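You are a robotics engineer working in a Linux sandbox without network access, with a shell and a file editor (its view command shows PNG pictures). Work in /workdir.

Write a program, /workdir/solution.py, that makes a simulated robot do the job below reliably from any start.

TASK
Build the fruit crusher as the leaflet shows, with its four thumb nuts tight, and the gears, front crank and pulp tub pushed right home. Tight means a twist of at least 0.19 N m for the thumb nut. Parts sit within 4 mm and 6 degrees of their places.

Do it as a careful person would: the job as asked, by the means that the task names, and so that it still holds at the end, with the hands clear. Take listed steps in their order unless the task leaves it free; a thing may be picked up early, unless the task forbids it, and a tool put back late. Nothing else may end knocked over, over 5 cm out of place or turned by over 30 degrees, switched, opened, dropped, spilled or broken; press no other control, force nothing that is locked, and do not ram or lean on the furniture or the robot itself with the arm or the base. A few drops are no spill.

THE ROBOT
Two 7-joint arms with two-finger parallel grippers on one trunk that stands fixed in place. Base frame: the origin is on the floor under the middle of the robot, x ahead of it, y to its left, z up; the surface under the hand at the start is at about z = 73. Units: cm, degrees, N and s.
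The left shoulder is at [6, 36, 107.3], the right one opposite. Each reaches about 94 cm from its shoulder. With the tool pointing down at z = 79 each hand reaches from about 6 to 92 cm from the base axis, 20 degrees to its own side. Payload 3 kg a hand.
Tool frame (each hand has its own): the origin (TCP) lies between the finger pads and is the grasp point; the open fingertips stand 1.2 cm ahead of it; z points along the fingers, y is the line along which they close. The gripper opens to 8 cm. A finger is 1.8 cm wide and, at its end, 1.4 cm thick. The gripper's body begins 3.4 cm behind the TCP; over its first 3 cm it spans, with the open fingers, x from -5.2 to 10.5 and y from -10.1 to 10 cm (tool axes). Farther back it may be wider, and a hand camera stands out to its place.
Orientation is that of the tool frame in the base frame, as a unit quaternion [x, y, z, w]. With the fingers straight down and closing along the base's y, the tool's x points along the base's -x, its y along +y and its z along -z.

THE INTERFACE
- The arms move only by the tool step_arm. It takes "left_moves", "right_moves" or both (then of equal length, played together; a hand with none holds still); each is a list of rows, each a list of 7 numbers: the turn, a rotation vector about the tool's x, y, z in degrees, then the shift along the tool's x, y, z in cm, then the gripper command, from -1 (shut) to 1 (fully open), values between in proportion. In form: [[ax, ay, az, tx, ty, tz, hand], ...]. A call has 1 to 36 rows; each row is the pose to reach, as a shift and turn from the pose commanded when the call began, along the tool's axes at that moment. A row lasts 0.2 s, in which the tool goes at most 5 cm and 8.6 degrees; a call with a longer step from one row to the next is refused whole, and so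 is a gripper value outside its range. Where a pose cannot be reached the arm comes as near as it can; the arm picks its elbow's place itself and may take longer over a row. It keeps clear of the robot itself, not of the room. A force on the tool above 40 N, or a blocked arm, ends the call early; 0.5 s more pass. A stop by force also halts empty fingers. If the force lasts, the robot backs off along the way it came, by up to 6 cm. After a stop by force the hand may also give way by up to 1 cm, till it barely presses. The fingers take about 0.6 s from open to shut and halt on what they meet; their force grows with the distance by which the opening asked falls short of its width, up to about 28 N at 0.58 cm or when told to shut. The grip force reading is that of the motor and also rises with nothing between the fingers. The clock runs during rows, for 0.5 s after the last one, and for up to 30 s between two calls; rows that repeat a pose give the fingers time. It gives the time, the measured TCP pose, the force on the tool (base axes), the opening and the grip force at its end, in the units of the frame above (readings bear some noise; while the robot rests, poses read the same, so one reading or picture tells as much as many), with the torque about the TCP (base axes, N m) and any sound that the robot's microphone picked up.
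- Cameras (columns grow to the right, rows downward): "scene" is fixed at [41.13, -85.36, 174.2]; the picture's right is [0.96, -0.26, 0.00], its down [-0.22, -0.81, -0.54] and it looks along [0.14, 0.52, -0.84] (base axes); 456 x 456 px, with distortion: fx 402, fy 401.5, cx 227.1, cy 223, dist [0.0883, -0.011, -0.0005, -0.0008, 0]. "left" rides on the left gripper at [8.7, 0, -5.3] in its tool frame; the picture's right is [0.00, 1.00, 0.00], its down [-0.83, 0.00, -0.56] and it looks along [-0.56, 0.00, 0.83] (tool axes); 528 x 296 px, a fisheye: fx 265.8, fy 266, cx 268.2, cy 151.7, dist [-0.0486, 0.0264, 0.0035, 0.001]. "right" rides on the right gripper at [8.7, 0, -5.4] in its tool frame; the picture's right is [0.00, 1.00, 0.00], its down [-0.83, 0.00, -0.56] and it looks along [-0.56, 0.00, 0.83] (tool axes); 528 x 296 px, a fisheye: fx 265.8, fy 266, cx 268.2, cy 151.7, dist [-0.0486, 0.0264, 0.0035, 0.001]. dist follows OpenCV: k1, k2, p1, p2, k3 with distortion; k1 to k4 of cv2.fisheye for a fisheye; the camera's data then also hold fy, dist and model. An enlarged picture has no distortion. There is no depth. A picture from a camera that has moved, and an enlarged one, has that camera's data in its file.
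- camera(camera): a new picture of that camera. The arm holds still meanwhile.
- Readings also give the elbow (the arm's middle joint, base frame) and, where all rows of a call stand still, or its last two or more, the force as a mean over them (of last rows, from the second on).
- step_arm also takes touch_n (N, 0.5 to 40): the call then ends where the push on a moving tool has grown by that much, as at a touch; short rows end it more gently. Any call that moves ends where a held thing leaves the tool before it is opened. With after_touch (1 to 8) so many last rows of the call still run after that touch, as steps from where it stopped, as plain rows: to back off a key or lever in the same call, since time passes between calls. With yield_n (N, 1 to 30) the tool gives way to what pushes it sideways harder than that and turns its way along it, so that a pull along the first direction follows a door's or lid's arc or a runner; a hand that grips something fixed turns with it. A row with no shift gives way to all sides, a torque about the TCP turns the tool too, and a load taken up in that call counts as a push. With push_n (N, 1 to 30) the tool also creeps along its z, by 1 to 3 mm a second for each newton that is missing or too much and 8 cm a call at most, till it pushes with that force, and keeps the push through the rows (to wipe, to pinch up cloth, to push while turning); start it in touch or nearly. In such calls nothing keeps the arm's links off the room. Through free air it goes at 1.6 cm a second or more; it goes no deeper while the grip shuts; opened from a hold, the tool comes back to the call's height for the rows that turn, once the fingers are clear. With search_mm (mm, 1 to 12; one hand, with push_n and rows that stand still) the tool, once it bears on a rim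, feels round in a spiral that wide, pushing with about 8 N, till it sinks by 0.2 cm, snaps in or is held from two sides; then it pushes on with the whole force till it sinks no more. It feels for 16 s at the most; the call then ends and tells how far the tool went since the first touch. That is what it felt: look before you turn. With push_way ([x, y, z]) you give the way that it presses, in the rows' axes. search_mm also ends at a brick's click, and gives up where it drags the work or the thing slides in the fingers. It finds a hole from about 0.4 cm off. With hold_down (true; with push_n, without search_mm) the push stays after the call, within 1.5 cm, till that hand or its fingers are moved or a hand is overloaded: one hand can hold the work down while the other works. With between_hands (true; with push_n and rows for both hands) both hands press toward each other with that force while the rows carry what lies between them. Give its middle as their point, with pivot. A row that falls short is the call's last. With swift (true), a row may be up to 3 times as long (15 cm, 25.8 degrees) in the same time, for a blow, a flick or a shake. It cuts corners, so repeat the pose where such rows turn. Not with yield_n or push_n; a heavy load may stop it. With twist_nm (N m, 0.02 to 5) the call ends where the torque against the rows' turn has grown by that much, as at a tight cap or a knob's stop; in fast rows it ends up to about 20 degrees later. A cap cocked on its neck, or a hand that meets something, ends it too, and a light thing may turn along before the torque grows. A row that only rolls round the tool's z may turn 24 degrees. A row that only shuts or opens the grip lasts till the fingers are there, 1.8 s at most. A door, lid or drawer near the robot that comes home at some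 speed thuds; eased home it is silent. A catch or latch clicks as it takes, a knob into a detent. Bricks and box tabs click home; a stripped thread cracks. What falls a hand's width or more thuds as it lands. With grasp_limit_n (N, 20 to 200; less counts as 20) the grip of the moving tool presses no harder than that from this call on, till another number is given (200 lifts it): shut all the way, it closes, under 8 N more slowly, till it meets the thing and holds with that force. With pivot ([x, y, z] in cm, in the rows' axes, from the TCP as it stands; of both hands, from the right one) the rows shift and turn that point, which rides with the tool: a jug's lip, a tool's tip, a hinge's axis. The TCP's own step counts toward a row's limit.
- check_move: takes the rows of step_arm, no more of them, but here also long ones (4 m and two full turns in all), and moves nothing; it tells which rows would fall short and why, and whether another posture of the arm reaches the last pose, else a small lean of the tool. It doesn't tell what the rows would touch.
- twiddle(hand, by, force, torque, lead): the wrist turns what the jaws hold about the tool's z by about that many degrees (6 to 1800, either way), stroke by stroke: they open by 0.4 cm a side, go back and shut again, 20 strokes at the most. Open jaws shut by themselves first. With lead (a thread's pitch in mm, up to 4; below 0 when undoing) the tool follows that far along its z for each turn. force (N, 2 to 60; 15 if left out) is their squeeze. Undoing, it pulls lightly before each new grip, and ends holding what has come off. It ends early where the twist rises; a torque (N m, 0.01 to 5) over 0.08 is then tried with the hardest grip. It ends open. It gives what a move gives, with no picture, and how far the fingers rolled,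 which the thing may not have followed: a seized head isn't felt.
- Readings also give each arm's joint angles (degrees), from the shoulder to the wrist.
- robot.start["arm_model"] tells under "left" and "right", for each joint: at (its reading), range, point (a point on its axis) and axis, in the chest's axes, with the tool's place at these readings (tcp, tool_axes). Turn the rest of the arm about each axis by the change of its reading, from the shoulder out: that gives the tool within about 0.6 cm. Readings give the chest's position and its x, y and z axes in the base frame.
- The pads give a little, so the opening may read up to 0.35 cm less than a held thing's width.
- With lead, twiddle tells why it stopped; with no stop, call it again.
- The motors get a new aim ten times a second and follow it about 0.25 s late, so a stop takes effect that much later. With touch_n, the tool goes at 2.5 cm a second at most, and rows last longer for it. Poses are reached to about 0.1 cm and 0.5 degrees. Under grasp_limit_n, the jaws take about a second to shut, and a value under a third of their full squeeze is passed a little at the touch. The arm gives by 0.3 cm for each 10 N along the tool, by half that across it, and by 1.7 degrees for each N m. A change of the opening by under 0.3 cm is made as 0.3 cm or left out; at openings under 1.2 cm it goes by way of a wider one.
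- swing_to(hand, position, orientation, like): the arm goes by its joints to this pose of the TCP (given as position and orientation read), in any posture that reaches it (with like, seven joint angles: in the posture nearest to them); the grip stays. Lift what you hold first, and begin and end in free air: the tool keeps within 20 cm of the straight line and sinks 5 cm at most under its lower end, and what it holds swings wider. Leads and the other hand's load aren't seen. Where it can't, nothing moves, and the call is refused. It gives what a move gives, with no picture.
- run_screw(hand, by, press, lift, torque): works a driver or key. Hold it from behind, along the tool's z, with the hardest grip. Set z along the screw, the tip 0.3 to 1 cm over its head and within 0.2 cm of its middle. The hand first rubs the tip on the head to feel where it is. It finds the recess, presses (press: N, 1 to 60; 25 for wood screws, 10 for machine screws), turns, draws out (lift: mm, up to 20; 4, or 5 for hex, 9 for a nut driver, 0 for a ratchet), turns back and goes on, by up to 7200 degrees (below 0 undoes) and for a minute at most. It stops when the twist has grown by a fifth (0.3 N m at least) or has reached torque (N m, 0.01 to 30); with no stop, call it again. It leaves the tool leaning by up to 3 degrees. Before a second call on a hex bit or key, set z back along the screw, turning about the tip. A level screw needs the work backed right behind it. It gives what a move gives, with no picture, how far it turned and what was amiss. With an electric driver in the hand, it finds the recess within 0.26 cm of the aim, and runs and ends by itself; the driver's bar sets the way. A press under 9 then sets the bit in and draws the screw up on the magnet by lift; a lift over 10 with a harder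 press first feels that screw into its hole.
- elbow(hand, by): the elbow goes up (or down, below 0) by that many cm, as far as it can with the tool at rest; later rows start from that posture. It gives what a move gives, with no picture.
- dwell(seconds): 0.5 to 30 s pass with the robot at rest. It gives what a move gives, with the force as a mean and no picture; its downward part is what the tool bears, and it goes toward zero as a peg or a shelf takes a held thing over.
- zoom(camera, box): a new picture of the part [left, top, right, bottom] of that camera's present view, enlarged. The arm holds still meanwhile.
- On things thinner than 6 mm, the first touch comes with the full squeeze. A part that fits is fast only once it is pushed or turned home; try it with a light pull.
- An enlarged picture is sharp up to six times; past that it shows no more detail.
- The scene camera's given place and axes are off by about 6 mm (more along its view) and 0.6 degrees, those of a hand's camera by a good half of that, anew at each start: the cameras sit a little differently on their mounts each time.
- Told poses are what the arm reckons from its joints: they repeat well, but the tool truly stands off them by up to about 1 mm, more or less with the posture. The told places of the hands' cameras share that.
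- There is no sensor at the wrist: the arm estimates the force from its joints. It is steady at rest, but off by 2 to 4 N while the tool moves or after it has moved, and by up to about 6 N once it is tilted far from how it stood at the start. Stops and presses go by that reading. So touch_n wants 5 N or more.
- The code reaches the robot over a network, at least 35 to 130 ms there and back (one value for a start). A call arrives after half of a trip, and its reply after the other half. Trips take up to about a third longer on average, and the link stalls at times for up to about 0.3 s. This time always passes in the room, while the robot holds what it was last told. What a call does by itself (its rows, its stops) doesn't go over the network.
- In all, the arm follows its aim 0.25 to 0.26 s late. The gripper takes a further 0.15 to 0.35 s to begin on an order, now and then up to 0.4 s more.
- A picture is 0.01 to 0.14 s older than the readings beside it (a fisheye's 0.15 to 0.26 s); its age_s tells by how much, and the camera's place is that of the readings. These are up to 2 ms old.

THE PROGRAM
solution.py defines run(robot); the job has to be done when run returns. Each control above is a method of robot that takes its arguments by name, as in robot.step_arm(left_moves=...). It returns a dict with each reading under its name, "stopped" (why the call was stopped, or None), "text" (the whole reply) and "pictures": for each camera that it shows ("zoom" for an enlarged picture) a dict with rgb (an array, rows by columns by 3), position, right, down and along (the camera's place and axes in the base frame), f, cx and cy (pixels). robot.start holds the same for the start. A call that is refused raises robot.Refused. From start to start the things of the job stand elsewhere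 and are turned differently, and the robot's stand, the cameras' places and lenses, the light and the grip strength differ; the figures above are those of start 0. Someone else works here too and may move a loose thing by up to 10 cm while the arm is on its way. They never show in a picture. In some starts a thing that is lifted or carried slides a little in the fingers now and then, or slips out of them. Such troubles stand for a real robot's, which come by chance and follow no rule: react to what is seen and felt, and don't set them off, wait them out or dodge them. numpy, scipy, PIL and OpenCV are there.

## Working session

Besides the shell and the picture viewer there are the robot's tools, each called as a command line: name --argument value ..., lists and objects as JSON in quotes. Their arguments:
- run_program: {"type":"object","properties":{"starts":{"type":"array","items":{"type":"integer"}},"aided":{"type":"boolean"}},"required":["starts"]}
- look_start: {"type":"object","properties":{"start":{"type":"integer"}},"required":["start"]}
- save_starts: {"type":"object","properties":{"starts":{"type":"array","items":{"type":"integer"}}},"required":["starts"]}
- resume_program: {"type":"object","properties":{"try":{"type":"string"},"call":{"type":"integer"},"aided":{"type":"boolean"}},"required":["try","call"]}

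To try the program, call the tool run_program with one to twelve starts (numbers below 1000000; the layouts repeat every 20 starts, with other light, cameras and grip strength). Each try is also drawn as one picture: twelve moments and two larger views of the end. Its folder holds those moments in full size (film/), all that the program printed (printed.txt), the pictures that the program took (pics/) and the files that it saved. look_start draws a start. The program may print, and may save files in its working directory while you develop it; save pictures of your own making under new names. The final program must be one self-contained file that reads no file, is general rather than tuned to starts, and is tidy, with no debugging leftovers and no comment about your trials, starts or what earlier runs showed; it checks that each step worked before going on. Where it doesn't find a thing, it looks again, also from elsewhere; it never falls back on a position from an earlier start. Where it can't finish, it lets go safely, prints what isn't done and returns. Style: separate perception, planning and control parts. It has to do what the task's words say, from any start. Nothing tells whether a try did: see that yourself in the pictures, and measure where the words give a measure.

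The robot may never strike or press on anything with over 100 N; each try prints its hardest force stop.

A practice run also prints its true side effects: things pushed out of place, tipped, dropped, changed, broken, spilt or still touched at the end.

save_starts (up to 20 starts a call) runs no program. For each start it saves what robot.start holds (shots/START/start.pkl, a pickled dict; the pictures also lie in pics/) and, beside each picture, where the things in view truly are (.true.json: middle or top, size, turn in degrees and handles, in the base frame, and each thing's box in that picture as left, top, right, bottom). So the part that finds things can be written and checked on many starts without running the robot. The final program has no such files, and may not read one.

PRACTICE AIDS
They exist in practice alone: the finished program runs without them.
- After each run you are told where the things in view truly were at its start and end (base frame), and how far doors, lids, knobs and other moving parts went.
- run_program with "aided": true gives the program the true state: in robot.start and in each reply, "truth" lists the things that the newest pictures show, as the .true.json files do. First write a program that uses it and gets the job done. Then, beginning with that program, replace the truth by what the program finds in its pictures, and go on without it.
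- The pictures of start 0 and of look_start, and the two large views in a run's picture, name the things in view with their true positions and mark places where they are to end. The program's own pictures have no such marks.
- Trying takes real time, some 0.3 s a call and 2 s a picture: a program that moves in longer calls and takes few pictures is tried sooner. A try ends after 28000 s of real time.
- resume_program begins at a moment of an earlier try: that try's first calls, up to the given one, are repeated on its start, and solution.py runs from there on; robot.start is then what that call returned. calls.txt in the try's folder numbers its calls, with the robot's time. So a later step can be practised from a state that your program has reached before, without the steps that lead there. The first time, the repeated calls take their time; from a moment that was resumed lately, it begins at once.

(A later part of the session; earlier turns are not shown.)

```bash
cd /workdir && cat src/0*.py src/10_geometry.py src/20_models.py
```

```text
"""Builds the fruit crusher of the leaflet with a two-armed robot.

The file has six parts: geometry, the kit's models, perception, planning, control and the job.
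Lengths are in cm, angles in degrees and forces in N. A pose is a 4 x 4 matrix.
"""
import collections
import functools
import itertools

import cv2
import numpy as np
from scipy.spatial import ConvexHull
from scipy.spatial.transform import Rotation

# ======================================================================================
# Geometry
# ======================================================================================

X, Y, Z = np.eye(3)


def shift(x=0.0, y=0.0, z=0.0):
    pose = np.eye(4)
    pose[:3, 3] = x, y, z
    return pose


def turn(axis, angle=1.0):
    pose = np.eye(4)
    pose[:3, :3] = cv2.Rodrigues(np.radians(np.asarray(axis, float) * angle))[0]
    return pose


def inverse(pose):
    out = np.eye(4)
    out[:3, :3] = pose[:3, :3].T
    out[:3, 3] = -pose[:3, :3].T @ pose[:3, 3]
    return out


def apply(pose, points):
    return np.asarray(points, float) @ pose[:3, :3].T + pose[:3, 3]


def from_axes(origin, axes):
    pose = shift(*origin)
    pose[:3, :3] = Rotation.from_matrix(np.transpose(axes)).as_matrix()
    return pose


def nudged(pose, twist):
    """The pose after a twist (a shift and a rotation vector) in base axes at its own origin."""
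    out = turn(twist[3:]) @ pose
    out[:3, 3] = pose[:3, 3] + twist[:3]
    return out


def from_twist(twist):
    return shift(*twist[:3]) @ turn(twist[3:])


def to_twist(pose):
    return np.r_[pose[:3, 3], Rotation.from_matrix(pose[:3, :3]).as_rotvec(degrees=True)]


def twist_between(start, goal):
    spin = Rotation.from_matrix(goal[:3, :3] @ start[:3, :3].T)
    return np.r_[goal[:3, 3] - start[:3, 3], spin.as_rotvec(degrees=True)]


def blend(start, goal, fraction):
    return nudged(start, fraction * twist_between(start, goal))


def gap(first, second):
    """The distance and the angle between two poses."""
    twist = twist_between(first, second)
    return np.linalg.norm(twist[:3]), np.linalg.norm(twist[3:])


def heading(direction):
    return np.degrees(np.arctan2(direction[1], direction[0]))


def wrap(angle, period=360.0):
    return (angle + period / 2) % period - period / 2


def unit(vectors):
    return vectors / np.maximum(np.linalg.norm(vectors, axis=-1, keepdims=True), 1e-9)


def box(xs, ys, zs):
    """The corners of a box; each side is a pair of limits or a half width."""
    spans = [(-s, s) if np.isscalar(s) else s for s in (xs, ys, zs)]
    return np.array(list(itertools.product(*spans)), float)


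def ring(radius, z, sides=32, phase=0.0):
    angles = np.radians(phase) + np.arange(sides) * 2 * np.pi / sides
    return np.c_[radius * np.cos(angles), radius * np.sin(angles), np.full(sides, float(z))]


def lathe(*profile, sides=32):
    """The corners of a convex body of revolution about z, from (radius, z) pairs."""
    return np.vstack([ring(radius, z, sides) for radius, z in profile])


def square(half, z):
    return ring(half * np.sqrt(2), z, 4, 45)


class Shape:
    """A rigid thing made of convex solids.

    `marks` are closed loops on its faces, such as the rims of holes, each with its face's normal.
    """

    def __init__(self, solids, marks=(), step=0.25):
        self.solids = [np.asarray(solid, float) for solid in solids]
        self.corners = np.vstack(self.solids)
        self.middle = (self.corners.min(axis=0) + self.corners.max(axis=0)) / 2
        self.radius = np.linalg.norm(self.corners - self.middle, axis=1).max()
        hulls = [ConvexHull(solid) for solid in self.solids]
        faces = [np.unique(hull.equations.round(6) + 0.0, axis=0) for hull in hulls]
        self.planes = np.vstack(faces)
        self.first_plane = np.cumsum([0] + [len(f) for f in faces[:-1]])
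        edges = [edge for hull in hulls for edge in self._hull_edges(hull)]
        self.lines = np.array([edge[:2] for edge in edges])
        samples = self._sample(edges, step)
        samples = samples[self._on_crease(samples)]
        loops = [(a, b, normal, normal) for loop, normal in marks
                 for a, b in zip(loop, np.roll(loop, -1, axis=0))]
        sharp = np.einsum("ij,ij->i", samples[:, 2], samples[:, 3]) < 0.92
        if loops:
            samples = np.vstack([samples, self._sample(loops, step)])
        self.sharp = np.r_[sharp, np.ones(len(samples) - len(sharp), bool)]
        self.points, self.tangents = samples[:, 0], samples[:, 1]
        self.normals = samples[:, 2:]

    @staticmethod
    def _hull_edges(hull):
        for face, neighbours in enumerate(hull.neighbors):
            for corner, other in enumerate(neighbours):
                normals = hull.equations[[face, other], :3]
                if other > face and normals[0] @ normals[1] < 0.9999:
                    yield (*hull.points[np.delete(hull.simplices[face], corner)], *normals)

    @staticmethod
    def _sample(edges, step):
        """Rows of (point, tangent as long as the piece of edge it stands for, two normals)."""
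        rows = []
        for start, end, first, second in edges:
            count = max(1, int(round(np.linalg.norm(end - start) / step)))
            piece = (end - start) / count
            rows += [(start + piece * (k + 0.5), piece, first, second) for k in range(count)]
        return np.array(rows)

    def _on_crease(self, samples):
        """False for edges that lie buried, or flush with a neighbouring solid."""
        points, first, second = samples[:, 0], samples[:, 2], samples[:, 3]
        across, out = unit(first - second) * 0.02, unit(first + second) * 0.02
        filled = sum((self.distance(points + d) < 0).astype(int) for d in (across, -across, out))
        return filled % 2 == 0

    def distance(self, points):
        """A lower bound of each point's distance from the shape, negative inside."""
        heights = points @ self.planes[:, :3].T + self.planes[:, 3]
        return np.maximum.reduceat(heights, self.first_plane, axis=1).min(axis=1)

    def hides(self, eye, points, swell=-0.01):
        """Whether the shape, grown by `swell`, stands between the eye and each point."""
        if not len(points):
            return np.zeros(0, bool)
        heights = points @ self.planes[:, :3].T + self.planes[:, 3] - swell
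        rates = (eye - points) @ self.planes[:, :3].T
        rates[np.abs(rates) < 1e-9] = 1e-9
        crossing = -heights / rates
        enter = np.maximum.reduceat(np.where(rates < 0, crossing, 0), self.first_plane, axis=1)
        leave = np.minimum.reduceat(np.where(rates > 0, crossing, 1), self.first_plane, axis=1)
        return (np.maximum(enter, 0) < np.minimum(leave, 1)).any(axis=1)

    def outline(self, eye):
        """The indices of the edge samples that show from the eye."""
        facing = np.einsum("ijk,ik->ij", self.normals, eye - self.points) > 0
        shown = np.flatnonzero((self.sharp & facing.any(axis=1)) | (facing[:, 0] != facing[:, 1]))
        return shown[~self.hides(eye, self.points[shown])]


# ======================================================================================
# The kit and the hand
# ======================================================================================
# The frame's own axes: x from its open front to its back, y to the left, z up from the table.
# Shafts lie along y, with their square ends toward -y.

SIGNS = (1, -1)
TABLE_Z = 73.0
ALONG_Y = turn(X, -90)
BOARD_TOP, NOTCH_FLOOR, WALL_TOP, SEAT_TOP, STUD_TOP, RIM_TOP = 1.6, 9.9, 12.5, 14.5, 14.9, 15.2
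WALL_Y, SHAFT_X, SHAFT_Z, STUD_X = 5.6, 2.6, 11.55, 8.5
SHOULDER_Y, SHAFT_END_Y = -7.0, -10.42


def chamfered(xs, ys, zs, cut):
    """A box with its top edges cut off."""
    corners = box(xs, ys, (zs[0], zs[1] - cut))
    low, high = corners.min(axis=0) + cut, corners.max(axis=0) - cut
    return np.vstack([corners, box((low[0], high[0]), (low[1], high[1]), zs[1:])])


def frame_shape():
    solids = [box(10.98, 9.96, (0, BOARD_TOP)), box((6.65, 7.45), 4.7, (BOARD_TOP, 2.87))]
    for side in SIGNS:
        wall = (side * 4.7, side * 6.5)
        solids.append(box(9.8, wall, (BOARD_TOP, NOTCH_FLOOR)))
        solids += [chamfered(span, wall, (NOTCH_FLOOR, WALL_TOP), 0.15)
                   for span in ((-9.8, -3.9), 1.3, (3.9, 9.8))]
        solids.append(box((side * 5.5, side * 6.7), 4.6, (7.55, SEAT_TOP)))
        solids.append(chamfered((side * 6.25, side * 6.7), 4.6, (SEAT_TOP, RIM_TOP), 0.1))
        for end in SIGNS:
            solids.append(chamfered((end * 5.5, end * 6.25), (side * 4.3, side * 4.6),
                                    (SEAT_TOP, RIM_TOP), 0.1))
            solids.append(lathe((0.385, WALL_TOP), (0.385, STUD_TOP - 0.09), (0.295, STUD_TOP),
                                sides=16) + [end * STUD_X, side * WALL_Y, 0])
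    return Shape(solids)


def block_shape():
    solids = [box(0.7, 0.95, (0, 1.0))]
    for side in SIGNS:
        solids.append(np.vstack([box((side * 0.7, side * 1.25), 1.25, (0, 2.4)),
                                 box((side * 0.9, side * 1.25), 1.25, (2.6,))]))
        solids += [box((side * 1.25, side * 1.65), (end * 0.951, end * 1.25), (0, 2.6))
                   for end in SIGNS]
    return Shape([solid - [0, 0, 1.3] for solid in solids], step=0.12)


def roller_shape():
    ridge = np.vstack([box((2.03,), 0.52, 4.25), box((2.46,), 0.1, 4.25)])
    solids = [np.vstack([ring(2.1, z, 12, 15) for z in (-4.25, 4.25)]),
              lathe((0.65, SHOULDER_Y), (0.65, 6.97), sides=24),
              np.vstack([square(0.452, SHOULDER_Y), square(0.452, SHAFT_END_Y + 0.12),
                         square(0.33, SHAFT_END_Y)])]
    solids += [apply(turn(Z, 30 * k), ridge) for k in range(12)]
    return Shape([apply(ALONG_Y, solid) for solid in solids], step=0.3)


def shaft_shape():
    solids = [lathe((0.65, SHOULDER_Y), (0.65, -4.3), sides=24),
              np.vstack([square(0.452, SHOULDER_Y), square(0.452, SHAFT_END_Y + 0.12),
                         square(0.33, SHAFT_END_Y)])]
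    return Shape([apply(ALONG_Y, solid) for solid in solids], step=0.07)


def bar_shape():
    holes = [(ring(0.5, face * 0.49, 20) + [end * STUD_X, 0, 0], face * Z)
             for end in SIGNS for face in SIGNS]
    return Shape([box(9.7, 0.84, 0.49)], holes, step=0.2)


def nut_shape():
    return Shape([lathe((0.785, -1.6), (0.785, 0.2)), lathe((1.32, 0.2), (1.32, 1.6))],
                 [(ring(0.45, face * 1.6, 20), face * Z) for face in SIGNS], step=0.15)


def gear_shape():
    tooth = np.vstack([box((1.97, 2.52), 0.285, 0.55), box((2.95,), 0.115, 0.55),
                       box((1.97, 2.95), 0.02, 0.695)])
    solids = [lathe((2.07, -0.695), (2.07, 0.695), sides=36)]
    solids += [apply(turn(Z, 30 * k), tooth) for k in range(12)]
    mouths = [(apply(ALONG_Y, square(0.595, face * 0.695)), face * Y) for face in SIGNS]
    return Shape([apply(ALONG_Y, solid) for solid in solids], mouths, step=0.17)


def crank_shape():
    """The origin is the socket's mouth; the arm lies along x."""
    handle = lathe((0.79, -2.9), (1.07, -3.38), (1.07, -7.42), (0.79, -7.9), sides=24)
    return Shape([apply(ALONG_Y, lathe((1.095, -2.9), (1.095, 0))),
                  box((0, 7.78), (-2.9, -2.35), 0.65), apply(ALONG_Y, handle) + [7, 0, 0]],
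                 [(apply(ALONG_Y, square(0.595, 0)), Y)], step=0.15)


def hopper_shape():
    levels = [(6.15, 4.2, 0), (6.15, 4.2, 1.2), (7.5, 7, 6.2), (7.5, 7, 7.8)]
    solids = []
    for tier, side in itertools.product(zip(levels, levels[1:]), SIGNS):
        solids.append(np.vstack([box((side * (x - 0.3), side * x), y, (z,)) for x, y, z in tier]))
        solids.append(np.vstack([box(x - 0.3, (side * (y - 0.3), side * y), (z,))
                                 for x, y, z in tier]))
    return Shape(solids)


def tub_shape():
    solids = [box(6.4, 4.3, (0, 0.3)), box((-10, -6.4), 1.2, (2.75, 4.4))]
    for side in SIGNS:
        solids += [box(6.4, (side * 4, side * 4.3), (0.3, 5)),
                   box((side * 6.1, side * 6.4), 4, (0.3, 5))]
    return Shape(solids)


def roller_rack_shape():
    solids = [box(7.38, 7.4, (0, 0.78))]
    for side in SIGNS:
        rail = (side * 4.92, side * 6.12)
        solids.append(box(6.9, rail, (0.78, 3)))
        solids += [box(span, rail, (3, 3.95)) for span in ((-6.9, -4.95), 3.48, (4.95, 6.9))]
    return Shape(solids, step=0.4)


def gear_rack_shape():
    solids = [box(3.95, 4.92, (0, 1.18))]
    for middle, side in itertools.product((2.7, -2.7), SIGNS):
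        solids += [box(3.18, (middle + side * 0.86, middle + side * 1.22), (1.18, 2.6)),
                   box((side * 2.83, side * 3.18), (middle - 0.86, middle + 0.86), (1.18, 2.6))]
    return Shape(solids, step=0.3)


def leaflet_shape():
    """The origin is the middle of the lower edge; the marks are the frames round the drawings."""
    slope = turn(Y, -60.6)
    panels = [(0.85, 27.3, 20.2, -20.2), (9.75, 18.6, 20.2, -20.2), (9.75, 27.3, 0, -10.1),
              (0.85, 27.3, 20.2, 10.1)]
    marks = [(apply(slope, box(panel[:2], panel[2:], (0,))[[0, 1, 3, 2]]), slope[:3, 2])
             for panel in panels]
    return Shape([np.vstack([box((15.7,), 21.1, (0,)), apply(slope, box((0, 30.5), 21.1, (0,)))])],
                 marks, step=0.8)


def pad_shape():
    """The black pad of the finger on the tool's +y side."""
    depth = (0.005, 0.95)
    return Shape([np.vstack([box(0.878, depth, (-0.53, 0.98)), box(0.75, depth, (1.08,)),
                             box(0.51, depth, (1.21,))])], step=0.08)


def finger_shape():
    """The finger on the tool's +y side, with its pad's face at y = 0."""
    return Shape([np.vstack([box(0.88, (0, 1.5), (-0.6, 0.9)), box(0.58, (0, 1.5), (1.2,))]),
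                  np.vstack([box(0.9, (0.75, 1.7), (-0.6,)), box(1.05, (1.8, 2.65), (-2.2,))]),
                  box(1.05, (1.1, 2.65), (-3.4, -2.2))], step=0.3)


def palm_shape():
    return Shape([np.vstack([box(1.7, 10.1, (-3.4, -10.3)), box(2.1, 5, (-3.4,)),
                             box(3.2, 4, (-8, -10.3))])], step=0.8)


def wrist_shape():
    """The wrist, and the camera and plug that stand out from it, in the tool's frame."""
    return Shape([box((6.9, 10.8), 1.5, (-4.6, -8.7)), box((3, 8), 1, (-7, -11)),
                  box((-5.2, -2.5), 2.2, (-4.1, -8.4)),
                  lathe((4.6, -10.3), (8.8, -12), (8.8, -15), (5.5, -17), (5.5, -29), sides=12)],
                 step=0.8)


SHAPES = {"frame": frame_shape(), "block": block_shape(), "roller": roller_shape(),
          "bar": bar_shape(), "nut": nut_shape(), "gear": gear_shape(), "crank": crank_shape(),
          "hopper": hopper_shape(), "tub": tub_shape(), "roller rack": roller_rack_shape(),
          "gear rack": gear_rack_shape(), "leaflet": leaflet_shape()}
SHAFT, PAD = shaft_shape(), pad_shape()
FINGER, PALM, WRIST = finger_shape(), palm_shape(), wrist_shape()
RACK_LOADS = {
    "roller rack": [("roller", shift(side * 4.22, 0, 3.65) @ turn(Y, side * 7.5))
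                    for side in SIGNS],
    "gear rack": [("gear", shift(0, side * 2.7, 4.07) @ turn(Y, -15)) for side in SIGNS]}
COUNTS = {"leaflet": 1, "roller rack": 1, "gear rack": 1, "hopper": 1, "tub": 1, "bar": 2,
          "crank": 1, "block": 4, "nut": 4}
POINTING_DOWN = turn(Y, 180)


def hand_bodies(tool, opening):
    """The hand as (shape, pose) pairs."""
    return [(FINGER, tool @ shift(y=opening / 2)),
            (FINGER, tool @ turn(Z, 180) @ shift(y=opening / 2)), (PALM, tool), (WRIST, tool)]cat: 'src/0*.py': No such file or directory
```

```bash
cd /workdir && cat src/30_view.py src/32_fit.py
```

```text
# ======================================================================================
# Perception
# ======================================================================================

class View:
    """An undistorted picture from a hand camera, with the tool's pose and opening at the time.

    `told` is the camera's given pose and `pose` the one in use.
    """

    def __init__(self, picture, tool, opening):
        self.rgb = np.asarray(picture["rgb"])
        self.focal = float(picture["f"])
        self.centre = np.array([picture["cx"], picture["cy"]], float)
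        self.size = np.array(self.rgb.shape[1::-1])
        self.told = from_axes(picture["position"], [picture[k] for k in ("right", "down", "along")])
        self.pose, self.tool, self.opening = self.told, tool, opening
        self.screens = hand_bodies(tool, opening)[:3]
        tone = np.sqrt(self.rgb.astype(np.float32) + 8) * 16
        self.tone = cv2.GaussianBlur(tone, (0, 0), 0.8)

    def corrected(self, offset):
        """The camera's pose if it sits off its given mount by this twist, in the tool's axes."""
        return nudged(self.told, (np.reshape(offset, (2, 3)) @ self.tool[:3, :3].T).ravel())

    @property
    def eye(self):
        return self.pose[:3, 3]

    def scale_at(self, shape, pose):
        """Pixels to the cm at a body's middle."""
        return self.focal / np.linalg.norm(apply(pose, shape.middle) - self.eye)

    def project(self, points):
        local = apply(inverse(self.pose), points)
        return local[..., :2] / np.maximum(local[..., 2:], 1e-3) * self.focal + self.centre

    def shows(self, pixels, margin=3):
        return ((pixels >= margin) & (pixels <= self.size - 1 - margin)).all(axis=-1)

    def on_level(self, pixels, z):
        """Where the rays through these pixels meet the level z."""
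        flat = (np.asarray(pixels, float) - self.centre) / self.focal
        rays = np.concatenate([flat, np.ones_like(flat[..., :1])], axis=-1) @ self.pose[:3, :3].T
        return self.eye + rays * (z - self.eye[2]) / rays[..., 2:]

    def in_sight(self, points, others, swell):
        """Whether each point is hidden neither by the hand nor by one of the other bodies."""
        free = np.ones(len(points), bool)
        rays = unit(points - self.eye)
        for shape, pose in [*self.screens, *others]:
            aside = np.linalg.norm(np.cross(rays, apply(pose, shape.middle) - self.eye), axis=1)
            near = free & (aside < shape.radius + swell)
            if near.any():
                back = inverse(pose)
                free[near] = ~shape.hides(apply(back, self.eye), apply(back, points[near]), swell)
        return free

    def edges_of(self, shape, pose, others=()):
        """The shape's visible edge samples: indices, pixels, unit normals and lengths in pixels."""
        index = shape.outline(apply(inverse(pose), self.eye))
        index = index[self.shows(self.project(apply(pose, shape.points[index])))]
        index = index[self.in_sight(apply(pose, shape.points[index]), others, 0.03)]
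        pixels = self.project(apply(pose, shape.points[index]))
        along = self.project(apply(pose, shape.points[index] + shape.tangents[index])) - pixels
        return index, pixels, unit(along)[:, ::-1] * [1, -1], np.linalg.norm(along, axis=1)

    def steps_across(self, pixels, normals, reach):
        """The colour steps along each normal: their offsets in pixels and their strengths."""
        ticks = np.arange(-reach - 2, reach + 3)
        line = pixels[:, None] + normals[:, None] * ticks[:, None]
        side = (normals[:, ::-1] * [1, -1])[:, None] * 2
        rails = [cv2.remap(self.tone, (line + k * side).astype(np.float32), None,
                           cv2.INTER_LINEAR, borderMode=cv2.BORDER_REPLICATE) for k in (-1, 0, 1)]
        mean = sum(rails) / 3
        slope = np.linalg.norm(mean[:, 2:] - mean[:, :-2], axis=2) / 2
        skew = np.linalg.norm(rails[2] - rails[0], axis=2)[:, 2:-2] / 4
        before, here, after = slope[:, :-2], slope[:, 1:-1], slope[:, 2:]
        peak = (here >= before) & (here > after) & (here > 1.3) & (skew < 0.45 * here + 0.3)
        nudge = (before - after) / np.minimum(2 * (before - 2 * here + after), -1e-6)
        return ticks[2:-2] + np.clip(nudge, -0.5, 0.5), here * peak

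    def nearest_steps(self, pixels, normals, reach):
        """For each normal, the offset of the likeliest step and how far to trust it (0 to 1)."""
        offsets, strengths = self.steps_across(pixels, normals, int(np.ceil(reach)))
        trust = strengths / (strengths + 4)
        best = np.argmax(trust * np.exp(-(offsets / reach) ** 2), axis=1)
        rows = np.arange(len(pixels))
        return offsets[rows, best], trust[rows, best]

    def edge_distances(self):
        """For each of twelve directions, the distance in pixels to an edge that runs that way."""
        dx, dy = (cv2.Sobel(self.tone, cv2.CV_32F, *order) for order in ((1, 0), (0, 1)))
        xx, yy, xy = ((a * b).sum(axis=2) for a, b in ((dx, dx), (dy, dy), (dx, dy)))
        strength = np.sqrt(xx + yy)
        normal = np.arctan2(cv2.blur(2 * xy, (3, 3)), cv2.blur(xx - yy, (3, 3))) / 2
        floor = max(14.0, 2.2 * float(np.median(strength)))
        edges = cv2.Canny((strength * np.cos(normal)).astype(np.int16),
                          (strength * np.sin(normal)).astype(np.int16),
                          floor, 2 * floor, L2gradient=True) > 0
        maps = []
        for direction in range(0, 180, 15):
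            alike = np.abs(wrap(np.degrees(normal) + 90 - direction, 180)) < 18
            maps.append(cv2.distanceTransform((~(edges & alike)).astype(np.uint8), cv2.DIST_L2, 3))
        return np.array(maps)

    def segments(self):
        """The picture's straight edges, as pairs of pixels."""
        finder = cv2.createLineSegmentDetector()
        found = [finder.detect(np.ascontiguousarray(self.rgb[..., channel]))[0]
                 for channel in (0, 2)]
        ends = np.vstack([np.zeros((0, 1, 4)), *(f for f in found if f is not None)])
        return ends.reshape(-1, 2, 2)

    def colours(self):
        """Masks of the kit's colours; bare metal and white plastic count as pale."""
        smooth = cv2.GaussianBlur(self.rgb, (0, 0), 1.0)
        red, green, blue = np.log(smooth.astype(np.float32) + 6).transpose(2, 0, 1)
        masks = {"green": green - red > 0.25, "warm": red - blue > 0.8}
        masks["pale"] = ~masks["green"] & ~masks["warm"]
        masks["dark"] = masks["pale"] & (green < np.percentile(green, 70) - 0.35)
        return masks

    def coloured(self, colour, pixels):
        column, row = np.moveaxis(np.clip(np.rint(pixels), 0, self.size - 1).astype(int), -1, 0)
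        return self.colours[colour][row, column] & self.shows(pixels, 0)

    def rate(self, shape, index, poses, tolerance):
        """For each pose, the share of these edge samples that fall near a like edge."""
        local = (inverse(self.pose) @ poses).astype(np.float32)
        spin = local[:, :3, :3].transpose(0, 2, 1)
        points = shape.points[index].astype(np.float32) @ spin + local[:, None, :3, 3]
        tangents = shape.tangents[index].astype(np.float32) @ spin
        flat = points[..., :2] / np.maximum(points[..., 2:], 0.1)
        along = tangents[..., :2] - flat * tangents[..., 2:]
        pixels = flat * self.focal + self.centre
        column, row = np.moveaxis(np.clip(np.rint(pixels), 0, self.size - 1).astype(int), -1, 0)
        direction = np.rint(np.arctan2(along[..., 1], along[..., 0]) * 12 / np.pi).astype(int) % 12
        near = np.maximum(0, 1 - self.edge_distances[direction, row, column] / tolerance)
        weights = np.linalg.norm(along, axis=2)
        return (near * weights * self.shows(pixels, 0)).sum(axis=1) / weights.sum(axis=1)


def thinned(index, most):
    return index[np.linspace(0, len(index) - 1, min(most, len(index))).astype(int)]


def align(sightings, slack, reaches=(6, 4, 3, 2)):
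    """The unknowns that lay model edges best on picture edges.

    A sighting is (view, shape, others, place): `place` maps the unknowns to the poses of the
    camera and the shape, and `others` may hide it. `slack` is each unknown's expected size.
    """
    slack = np.asarray(slack, float)
    unknowns = np.zeros(len(slack))
    for reach in reaches:
        matches = []
        for view, shape, others, place in sightings:
            view.pose, pose = place(unknowns * slack)
            index, pixels, normals, lengths = view.edges_of(shape, pose, others)
            if len(index):
                offsets, trust = view.nearest_steps(pixels, normals, reach)
                weights = trust * np.minimum(lengths, 12) / 15
                matches.append((view, place, shape.points[index], normals,
                                pixels + normals * offsets[:, None],
                                weights * min(1, 60 / (weights.sum() + 1e-9))))
        for _ in range(3):
            normal, right = np.eye(len(slack)), -unknowns
            for view, place, points, normals, targets, weights in matches:
                trials = [place(u * slack) for u in [unknowns, *(unknowns + 1e-3 * np.eye(len(slack)))]]
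                local = np.array([apply(inverse(camera) @ pose, points) for camera, pose in trials])
                pixels = local[..., :2] / local[..., 2:] * view.focal + view.centre
                misses = ((pixels - targets) * normals).sum(axis=2)
                noise = np.hypot(0.4, 0.015 * view.focal / local[0, :, 2])
                weight = weights / (1 + (misses[0] / (0.35 * reach)) ** 2) / noise ** 2
                slopes = (misses[1:] - misses[0]) / 1e-3
                normal = normal + (slopes * weight) @ slopes.T
                right = right - (slopes * weight) @ misses[0]
            unknowns = unknowns + np.linalg.solve(normal, right)
    for view, _, _, place in sightings:
        view.pose = place(unknowns * slack)[0]
    return unknowns * slack


def support(views, shape, pose, others=()):
    """The share of the shape's visible edges that the pictures bear out.

    Edges count in three groups by direction, so that one long line doesn't pass for a thing.
    """
    found, total = np.zeros(3), np.full(3, 1e-6)
    for view in views:
        index, pixels, normals, lengths = view.edges_of(shape, pose, others)
        if len(index):
            close = max(1.2, 0.035 * view.scale_at(shape, pose))
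            offsets, trust = view.nearest_steps(pixels, normals, close + 1)
            group = np.abs(shape.tangents[index]).argmax(axis=1)
            borne = (np.abs(offsets) < close) * np.minimum(1, trust / 0.45)
            found += np.bincount(group, lengths * borne, 3)
            total += np.bincount(group, lengths, 3)
    mean = np.exp(np.average(np.log(found / total + 0.03), weights=total ** 0.5)) - 0.03
    return mean * min(1, total.sum() / 40)


def fit(views, shape, pose, slack, others=(), pivot=None, reaches=(6, 4, 3, 2)):
    """Refines a pose that is already right to a few pixels. Returns it with its support.

    `slack` tells how far the pose may shift along, and turn about, the axes of `pivot`.
    """
    pivot = shift(*pose[:3, 3]) if pivot is None else pivot
    rest = inverse(pivot) @ pose

    def place(camera):
        return lambda twist: (camera, pivot @ from_twist(twist) @ rest)

    twist = align([(view, shape, others, place(view.pose)) for view in views], slack, reaches)
    found = pivot @ from_twist(twist) @ rest
    return found, support(views, shape, found, others)


def search(views, shape, pose, slack, others=(), pivot=None):
    """Finds a pose that may be off by two or three times `slack`. Returns it with its support."""
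    slack = np.asarray(slack, float)
    pivot = shift(*pose[:3, 3]) if pivot is None else pivot
    rest = inverse(pivot) @ pose
    results = [fit(views, shape, pose, slack, others, pivot)]
    seen = [(view, thinned(index, 160)) for view in views
            if len(index := view.edges_of(shape, pose, others)[0]) > 10]
    if not seen:
        return results[0]
    random = np.random.default_rng(0)
    spread = max(slack[:3].max(), 0.6 * shape.radius * np.radians(slack[3:].max()))
    leaders = np.zeros((1, 6))
    for scale, count in ((1, 1500), (0.35, 700), (0.12, 500), (0.04, 300)):
        twists = np.resize(leaders, (count, 6)) + random.normal(size=(count, 6)) * slack * scale
        twists[:len(leaders)] = leaders
        moves = np.tile(np.eye(4), (count, 1, 1))
        moves[:, :3, :3] = Rotation.from_rotvec(twists[:, 3:], degrees=True).as_matrix()
        moves[:, :3, 3] = twists[:, :3]
        rating = sum(view.rate(shape, index, pivot @ moves @ rest,
                               2 + 0.5 * spread * scale * view.scale_at(shape, pose))
                     for view, index in seen)
        leaders = distinct(twists[np.argsort(-rating)[:200]], slack * max(scale / 2, 0.15),
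                           count // 50)
    for moved in (pivot @ from_twist(twist) for twist in leaders[:2]):
        results.append(fit(views, shape, moved @ rest, slack, others, moved))
    return max(results, key=lambda result: result[1])


def distinct(rows, spacing, most):
    """The first rows that differ from all earlier ones by more than `spacing` in some column."""
    kept = rows[:1]
    for row in rows[1:]:
        if len(kept) < most and (np.abs(kept - row) > spacing).any(axis=1).all():
            kept = np.vstack([kept, row])
    return kept


def calibrate(frame_views, pad_views, frame):
    """A hand camera's offset from its given mount, and the frame's pose.

    The finger pads, seen at known openings, fix the camera's place; the frame, seen from
    several sides, fixes its direction.
    """
    view = pad_views[-1]
    pair = Shape([apply(inverse(view.tool) @ pose, PAD.corners) for _, pose in view.screens[:2]],
                 step=0.1)
    pads = [(view, pose) for view in pad_views for _, pose in view.screens[:2]]
    for view in pad_views:
        view.screens = []
    seen = search([view], pair, view.tool, [0.3] * 3 + [0.01] * 3)[0]
    first = np.r_[apply(inverse(seen), view.tool[:3, 3]), 0, 0, 0]
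    for view in frame_views:
        view.pose = view.corrected(first)
    frame = search(frame_views, SHAPES["frame"], frame, [0.4, 0.4, 0.3, 0.01, 0.01, 0.5])[0]

    def pad_place(view, pose):
        return lambda x: (view.corrected(first + x[:6]), pose)

    def frame_place(view, own):
        return lambda x: (view.corrected(first + x[:6] + x[own:own + 6]), nudged(frame, x[6:12]))

    sightings = [(view, PAD, (), pad_place(view, pose)) for view, pose in pads]
    sightings += [(view, SHAPES["frame"], (), frame_place(view, 12 + 6 * k))
                  for k, view in enumerate(frame_views)]
    slack = [0.2] * 3 + [0.4] * 3 + [0.5, 0.5, 0.5, 0.02, 0.02, 1]
    found = align(sightings, slack + ([0.05] * 3 + [0.06] * 3) * len(frame_views), (8, 6, 4, 3, 2))
    calibrate.found = found  #D
    return first + found[:6], nudged(frame, found[6:12])


COLOURS = {"frame": "green", "crank": "green", "block": "warm", "gear": "warm", "nut": "dark",
           "gear rack": "warm"}
SURE = 0.45
ON_TABLE = np.array([0.3, 0.3, 0.05, 0.1, 0.1, 4])


class Finder:
    """Finds things of one kind that rest on a level surface in a given attitude."""

    def __init__(self, kind, attitude=np.eye(4)):
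        self.kind, self.colour = kind, COLOURS.get(kind, "pale")
        self.shape = SHAPES[kind]
        if kind in RACK_LOADS:
            self.shape = Shape(self.shape.solids + [apply(pose, solid) for load, pose in RACK_LOADS[kind]
                                                    for solid in SHAPES[load].solids], step=0.5)
        self.rest = shift(z=-apply(attitude, self.shape.corners)[:, 2].min()) @ attitude
        above = apply(inverse(self.rest), [0, 0, 50])
        self.index = thinned(self.shape.outline(above), 140)
        middles = np.array([solid.mean(axis=0) for solid in self.shape.solids])
        spots = np.vstack([(solid + middle) / 2 for solid, middle in zip(self.shape.solids, middles)])
        self.spots = apply(self.rest, spots[thinned(np.arange(len(spots)), 30)])
        lines = self.shape.lines[~self.shape.hides(above, self.shape.lines.mean(axis=1))]
        lines = apply(self.rest, lines)
        lines = lines[np.abs(lines[:, 0, 2] - lines[:, 1, 2]) < 0.05]
        lines = lines[np.argsort(-np.linalg.norm(lines[:, 0] - lines[:, 1], axis=1)
                                 - 0.01 * lines[:, 0, 2], kind="stable")]
        self.lines = distinct(lines.reshape(-1, 6), 0.25, 10).reshape(-1, 2, 3)
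        self.round = kind == "nut" and abs(attitude[2, 2]) > 0.99

    def _along_segments(self, view, level):
        """Rows of (x, y, yaw) that lay a long edge of the model on a straight edge of the picture."""
        guesses = []
        for line in self.lines:
            ends = view.on_level(view.segments, level + line[0, 2])[..., :2]
            share = np.linalg.norm(ends[:, 1] - ends[:, 0], axis=1) / np.linalg.norm(line[1] - line[0])
            ends = ends[(share > 0.22) & (share < 1.15)] @ [1, 1j]
            own = line[:, :2] @ [1, 1j]
            for pair, end in itertools.product((ends, ends[:, ::-1]), (0, 1)):
                yaw = np.angle((pair[:, 1] - pair[:, 0]) / (own[1] - own[0]))
                origin = pair[:, end] - own[end] * np.exp(1j * yaw)
                guesses.append(np.c_[origin.real, origin.imag, np.degrees(yaw)])
        return np.vstack(guesses)

    def _on_colour(self, view, level, others, scale):
        """Rows of (x, y, yaw) on patches of the thing's colour that nothing known accounts for."""
        stride = max(2, int(0.14 * self.shape.radius * scale))
        patches = cv2.morphologyEx(view.colours[self.colour].astype(np.uint8), cv2.MORPH_CLOSE,
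                                   np.ones((int(1.2 * scale) | 1,) * 2, np.uint8))
        pixels = np.argwhere(patches[::stride, ::stride])[:, ::-1] * stride
        places = view.on_level(pixels, level + self.rest[2, 3])
        places = places[unclaimed(view, places, others)]
        yaws = [0] if self.round else np.arange(0, 360, 12)
        return np.c_[np.repeat(places[:, :2], len(yaws), axis=0), np.tile(yaws, len(places))]

    def _poses(self, guesses, level):
        poses = np.tile(np.eye(4), (len(guesses), 1, 1))
        poses[:, :3, :3] = Rotation.from_euler("z", guesses[:, 2:], degrees=True).as_matrix()
        poses[:, :2, 3], poses[:, 2, 3] = guesses[:, :2], level
        return poses

    def find(self, view, level, others, most):
        """(pose, support) of the best matches in a picture."""
        scale = view.focal / (view.eye[2] - level)
        if self.shape.radius > 4:
            guesses = self._along_segments(view, level)
        else:
            guesses = self._on_colour(view, level, others, scale)
        guesses = guesses[thinned(np.arange(len(guesses)), 30000)]
        if not len(guesses):
            return []
        poses = self._poses(guesses, level)
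        spots = self.spots @ poses[:, :3, :3].transpose(0, 2, 1) + poses[:, None, :3, 3]
        likely = view.coloured(self.colour, view.project(spots)).mean(axis=1) > 0.3
        likely[likely] = unclaimed(view, spots[likely].mean(axis=1), others)
        guesses, poses = guesses[likely], poses[likely] @ self.rest
        if not len(guesses):
            return []
        rating = view.rate(self.shape, self.index, poses, 2 + 0.3 * scale)
        order = np.argsort(-rating)[:400]
        found = []
        for *_, k in distinct(np.c_[guesses[order, :2], order], [1.2, 1.2, np.inf], most):
            if rating[int(k)] > 0.3:
                found.append(search([view], self.shape, poses[int(k)], ON_TABLE, others))
        return found


def unclaimed(view, points, others):
    """Whether each point is in plain sight, with no known thing round it or right behind it."""
    return view.in_sight(points + unit(points - view.eye), others, 0.2)
```

```bash
cd /workdir && cat src/34_scene.py src/40_kin.py src/42_plan.py
```

```text
def overlap(first, second):
    """Whether two bodies share a good part of the smaller one's ground."""
    grounds = [cv2.convexHull(apply(pose, shape.corners)[:, :2].astype(np.float32))
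               for shape, pose in (first, second)]
    return cv2.intersectConvexConvex(*grounds)[0] > 0.25 * min(map(cv2.contourArea, grounds))


class Thing:
    def __init__(self, kind, pose):
        self.kind, self.shape, self.pose = kind, SHAPES[kind], pose
        self.fitted = kind == "frame"

    @property
    def middle(self):
        return apply(self.pose, self.shape.middle)


class Scene:
    """What the robot believes to stand where."""

    def __init__(self):
        self.level = TABLE_Z
        self.things = []

    @property
    def frame(self):
        return self.things[0].pose

    def move_frame(self, pose):
        """Takes a fresh measure of the frame; all that is fitted goes with it."""
        change = pose @ inverse(self.frame)
        for thing in self.things:
            if thing.fitted:
                thing.pose = from_twist(to_twist(change @ thing.pose))

    def loose(self, kind):
        return [thing for thing in self.things if thing.kind == kind and not thing.fitted]

    def bodies(self, *without):
        return [(thing.shape, thing.pose) for thing in self.things if thing not in without]

    def sightings(self, views, finder, most):
        """(pose, support) of things that the views bear out and nothing known accounts for."""
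        known, shape = self.bodies(), finder.shape

        def best_apart(results, least, count):
            kept = []
            for pose, rating in sorted(results, key=lambda result: -result[1]):
                rivals = known + [(shape, other) for other, _ in kept]
                if rating > least and not any(overlap((shape, pose), rival) for rival in rivals):
                    kept.append((pose, rating))
            return kept[:count]

        def in_all_views(pose):
            lengths = np.array([view.edges_of(shape, pose, known)[3].sum() for view in views])
            fits = [(fit([view], shape, pose, ON_TABLE / 2, known, reaches=(4, 2)), length ** 2)
                    for view, length in zip(views, lengths) if length >= 0.4 * lengths.max()]
            mean = np.average([[*twist_between(pose, found), rating] for (found, rating), _ in fits],
                              axis=0, weights=[weight for _, weight in fits])
            return nudged(pose, mean[:6]), mean[6]

        glimpses = [result for view in views
                    for result in finder.find(view, self.level, known, most + 2)]
        checked = [in_all_views(pose) for pose, _ in best_apart(glimpses, 0.35, most + 4)]
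        note('sightings', finder.kind, [(p[:2, 3].round(1).tolist(), round(float(r), 2)) for p, r in checked])  #D
        return best_apart(checked, 0.4, most)

    def take_stock(self, views):
        """Adds the things of the kit that the views show. Returns the kinds still missing."""
        missing = []
        for kind, count in COUNTS.items():
            wanted = count - sum(thing.kind == kind for thing in self.things)
            found = self.sightings(views, Finder(kind), wanted) if wanted else []
            for pose, _ in found:
                self.things.append(Thing(kind, pose))
                self.things += [Thing(load, pose @ place) for load, place in RACK_LOADS.get(kind, ())]
            if len(found) < wanted:
                missing.append(kind)
        return missing


# ======================================================================================
# Planning
# ======================================================================================

class Kinematics:
    """One arm's joints, for telling beforehand which poses it reaches with room to spare."""

    def __init__(self, model, chest):
        self.at = np.array(model["at"], float)
        self.low, self.high = np.array(model["range"], float).T
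        self.points = apply(chest, model["point"])
        self.axes = unit(np.array(model["axis"]) @ chest[:3, :3].T)
        tool = shift(*model["tcp"])
        tool[:3, :3] = Rotation.from_matrix(np.array(model["tool_axes"]).T).as_matrix()
        self.tool = chest @ tool
        self.shoulder = self.points[0]

    def forward(self, joints):
        """Tool poses, and each joint's point and axis, for rows of joint angles."""
        chain = np.tile(np.eye(4), (len(joints), 1, 1))
        points, axes = [], []
        for point, axis, angles in zip(self.points, self.axes, np.radians(joints - self.at).T):
            points.append(chain[:, :3, :3] @ point + chain[:, :3, 3])
            axes.append(chain[:, :3, :3] @ axis)
            link = np.tile(np.eye(4), (len(joints), 1, 1))
            link[:, :3, :3] = Rotation.from_rotvec(np.outer(angles, axis)).as_matrix()
            link[:, :3, 3] = point - link[:, :3, :3] @ point
            chain = chain @ link
        return chain @ self.tool, np.stack(points, 1), np.stack(axes, 1)

    def bearing(self, point):
        return heading(np.asarray(point)[:2] - self.shoulder[:2])

    def solve(self, targets):
        """Elbow-up joint angles for each pose, and their room in degrees (below 0: not reached)."""
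        targets = np.array(targets)
        joints = np.tile([0, 10, 0, 115, 0, 60, 0.0], (len(targets), 1))
        wrists = targets[:, :3, 3] - 20 * targets[:, :3, 2]
        joints[:, 0] = self.axes[0, 2] * np.array([self.bearing(wrist) for wrist in wrists])
        poses, _, axes = self.forward(joints)
        rest = Rotation.from_matrix(targets[:, :3, :3] @ poses[:, :3, :3].transpose(0, 2, 1))
        joints[:, 6] = np.einsum("ij,ij->i", rest.as_rotvec(degrees=True), axes[:, 6])
        ease = np.array([1, 1, 0.15, 1, 1, 1, 1])
        for _ in range(25):
            poses, points, axes = self.forward(joints)
            spin = Rotation.from_matrix(targets[:, :3, :3] @ poses[:, :3, :3].transpose(0, 2, 1))
            error = np.c_[(targets[:, :3, 3] - poses[:, :3, 3]) / 30, spin.as_rotvec()]
            levers = np.cross(axes, poses[:, None, :3, 3] - points) / 30
            jacobian = np.concatenate([levers, axes], axis=2) * ease[:, None]
            normal = jacobian.transpose(0, 2, 1) @ jacobian + 0.004 * np.eye(6)
            step = np.degrees(jacobian @ np.linalg.solve(normal, error[..., None]))[..., 0] * ease
            joints += step * np.minimum(1, 20 / (np.abs(step).max(axis=1, keepdims=True) + 1e-9))
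            joints[:, :6] = np.clip(joints[:, :6], self.low[:6], self.high[:6])
        middle = (self.low[6] + self.high[6]) / 2
        joints[:, 6] = middle + wrap(joints[:, 6] - middle)
        room = np.minimum(joints - self.low, self.high - joints)
        room[:, 3] = np.minimum(3 * room[:, 3], joints[:, 3] - 35)
        room[:, 6] -= 15
        return joints, np.where(np.abs(error).max(axis=1) < 0.01, room.min(axis=1), -99)


def bounds(shape, pose):
    corners = apply(pose, shape.corners)
    return corners.min(axis=0), corners.max(axis=0)


class Obstacles:
    """The table and what stands on it, as (shape, pose) pairs."""

    def __init__(self, level, bodies):
        self.level = level
        self.bodies = [(shape, pose, *bounds(shape, pose), apply(pose, shape.points))
                       for shape, pose in bodies]

    def clearance(self, movers, enough=3.0, table=True):
        """The least distance of the moving bodies from the obstacles, up to `enough`."""
        least = enough
        for shape, pose in movers:
            low, high = bounds(shape, pose)
            if table:
                least = min(least, low[2] - self.level)
            own = apply(pose, shape.points)
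            for other, place, other_low, other_high, points in self.bodies:
                margin = max(least, 0)
                start = np.maximum(low, other_low) - margin
                end = np.minimum(high, other_high) + margin
                if (start > end).any():
                    continue
                for solid, at, probes in ((other, place, own), (shape, pose, points)):
                    probes = probes[((probes > start) & (probes < end)).all(axis=1)]
                    if len(probes):
                        least = min(least, solid.distance(apply(inverse(at), probes)).min())
        return least


def route(kinematics, joints, start, goal, movers, obstacles, margin=2.5):
    """Poses that lead up, across as the joints go, and down, no higher than obstacles demand.

    `movers` gives the hand's bodies, with its load, at a tool pose.
    """
    final = kinematics.solve([goal])[0][0]
    count = 2 + int(max(gap(start, goal)[0] / 2.5, np.abs(final - joints)[3:].max() / 10))
    fractions = np.linspace(0, 1, count)
    swing = kinematics.forward(np.linspace(joints, final, count))[0]
    first, last = twist_between(swing[0], start), twist_between(swing[-1], goal)
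    across = [nudged(pose, first + part * (last - first)) for pose, part in zip(swing, fractions)]
    for pose, z in zip(across, np.linspace(start[2, 3], goal[2, 3], count)):
        pose[2, 3] = z

    def raised(pose):
        return shift(z=max(0, height - pose[2, 3])) @ pose

    height = min(start[2, 3], goal[2, 3])
    for pose in across:
        while obstacles.clearance(movers(raised(pose)), margin) < margin:
            height = max(height, pose[2, 3]) + 1
    return [raised(pose) for pose in across] + [goal]


def viewpoints(arm, obstacles, target, distance, yaw, lean):
    """Clear, reachable tool poses that aim the camera at a point, nearest to the wish first."""
    lens = apply(arm.mount, [0, 0, distance])
    changes = sorted(itertools.product(range(-90, 91, 30), range(-40, 41, 10)),
                     key=lambda change: abs(change[0]) + 2 * abs(change[1]))
    poses = [shift(*target) @ turn(Z, yaw + swing) @ turn(Y, lean + tip) @ POINTING_DOWN @ shift(*-lens)
             for swing, tip in changes if -35 <= lean + tip <= 45]
    for pose, room in zip(poses, arm.kinematics.solve(poses)[1]):
        if room > 8 and obstacles.clearance(hand_bodies(pose, 8)) >= 3:
            yield pose


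def hold(point, yaw, lean=0):
    """The tool's pose from above with the middle of its pads at a point.

    At yaw 0 the jaws close along y and the camera is toward -x; `lean` raises the camera.
    """
    return shift(*point) @ turn(Z, yaw) @ turn(Y, lean) @ POINTING_DOWN @ shift(z=-PAD_MIDDLE)


Grip = collections.namedtuple("Grip", "pose width")
Move = collections.namedtuple("Move", "cost thing arm grip symmetry goal")

PAD_MIDDLE, HOVER, SPARE_OPENING, TALLEST = 0.33, 7.5, 1.2, 27.0
STATIONS = {"right": [(-10, -8), (-8, -36), (14, -38), (24, -24), (16, -4)],
            "left": [(16, 20), (14, 46), (-8, 46), (-8, 20)]}
HALF_TURNS = [np.eye(4), turn(Z, 180)]
QUARTER_ROLLS = [turn(Y, angle) for angle in range(0, 360, 90)]
SYMMETRIES = {
    "block": HALF_TURNS, "hopper": HALF_TURNS, "roller": QUARTER_ROLLS,
    "crank": [np.eye(4)], "tub": [np.eye(4)],
    "bar": [half @ turn(X, angle) for half in HALF_TURNS for angle in (0, 180)],
    "gear": [half @ roll for half in HALF_TURNS for roll in QUARTER_ROLLS],
    "nut": [turn(Z, angle) for angle in range(0, 360, 30)]}
FITTING_GRIPS = {
    "block": [Grip(hold((0, 0, 0.57), yaw), 2.5) for yaw in (0, 180)],
    "roller": [Grip(hold((0, -8.05, 0), 90), 0.9)],
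    "bar": [Grip(hold((0, 0, 0.66), yaw), 1.68) for yaw in (0, 180)],
    "nut": [Grip(hold((0, 0, 1.35), yaw), 2.64) for yaw in range(0, 360, 30)],
    "gear": [Grip(turn(Y, roll) @ hold((0, -0.1, 0), 90), 5.76) for roll in (15, -15)],
    "crank": [Grip(hold((0, -1.25, 0.1), 90), 2.19)],
    "hopper": [Grip(hold((x, y, 7.2), yaw + 90 * (y == 0), lean), 0.3)
               for x, y in ((0, 6.85), (0, -6.85), (7.35, 0), (-7.35, 0))
               for yaw in (0, 180) for lean in (0, 20)],
    "tub": [Grip(hold((-8.9, 0, 3.6), 0, lean), 2.4) for lean in (-10, -20, -30)]}


class Planner:
    """Chooses which arm takes which part, and how."""

    def __init__(self, scene, arms):
        self.scene, self.arms = scene, arms

    @staticmethod
    def _strain(arm, paths):
        """For each list of tool poses, a cost for nearness to the arm's limits; inf if beyond."""
        room = arm.kinematics.solve([pose for path in paths for pose in path])[1]
        room = room.reshape(len(paths), -1).min(axis=1)
        return np.where(room > 2, (1 - np.minimum(room, 30) / 30) ** 2 * 2, np.inf)

    def moves(self, thing, pose, goals, grips):
        """The ways of taking a part from a pose to a goal, cheapest first.

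        A goal is a list of the part's poses on its way in; it is let go at the last one.
        """
        obstacles = Obstacles(self.scene.level, self.scene.bodies(thing))
        symmetries = SYMMETRIES[thing.kind]
        picks = {(g, s): [pose @ symmetry @ grip.pose @ shift(z=-back) for back in (0, 3, HOVER)]
                 for (g, grip), (s, symmetry) in itertools.product(enumerate(grips), enumerate(symmetries))
                 if (pose @ symmetry @ grip.pose)[2, 2] < -0.6}
        puts = {(g, k): [step @ grips[g].pose for step in goal]
                for g in {g for g, _ in picks} for k, goal in enumerate(goals)}
        if not picks or not puts:
            return []

        @functools.cache
        def tightness(picking, g, k):
            spare, least = (SPARE_OPENING, 0.15) if picking else (0.3, 0.0)
            bodies = [body for tool in (picks if picking else puts)[g, k]
                      for body in hand_bodies(tool, grips[g].width + spare)]
            lowest = min(bounds(*body)[0][2] - (body[0] is not FINGER) * 0.5 for body in bodies)
            room = obstacles.clearance(bodies, 1.0, table=False)
            return 2 * (1 - room) if room > least and lowest > self.scene.level else np.inf

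        rough = []
        for arm in self.arms:
            pick_strain = dict(zip(picks, self._strain(arm, list(picks.values()))))
            put_strain = dict(zip(puts, self._strain(arm, list(puts.values()))))
            for (g, s), k in itertools.product(picks, range(len(goals))):
                first, last = picks[g, s][0], puts[g, k][-1]
                distance, angle = gap(first, last)
                cost = (pick_strain[g, s] + put_strain[g, k] + distance / 100 + angle / 400
                        + 3 * (2 + first[2, 2] + last[2, 2]))
                if np.isfinite(cost):
                    rough.append((cost, g, s, k, arm))
        found = []
        for cost, g, s, k, arm in sorted(rough, key=lambda row: row[0]):
            if found and cost > min(move.cost for move in found):
                break
            cost += tightness(True, g, s)
            if np.isfinite(cost) and np.isfinite(cost := cost + tightness(False, g, k)):
                found.append(Move(cost, thing, arm, grips[g], symmetries[s], goals[k]))
        return sorted(found, key=lambda move: move.cost)

    def to_seat(self, kind, way_in):
        """The move that brings a loose part to its seat, or None; far-off parts go first."""
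        moves = [move for thing in self.scene.loose(kind)
                 for move in self.moves(thing, thing.pose, [way_in], FITTING_GRIPS[kind])[:1]]
        return min(moves, key=lambda move: move.cost - move.thing.middle[1] / 8, default=None)
```

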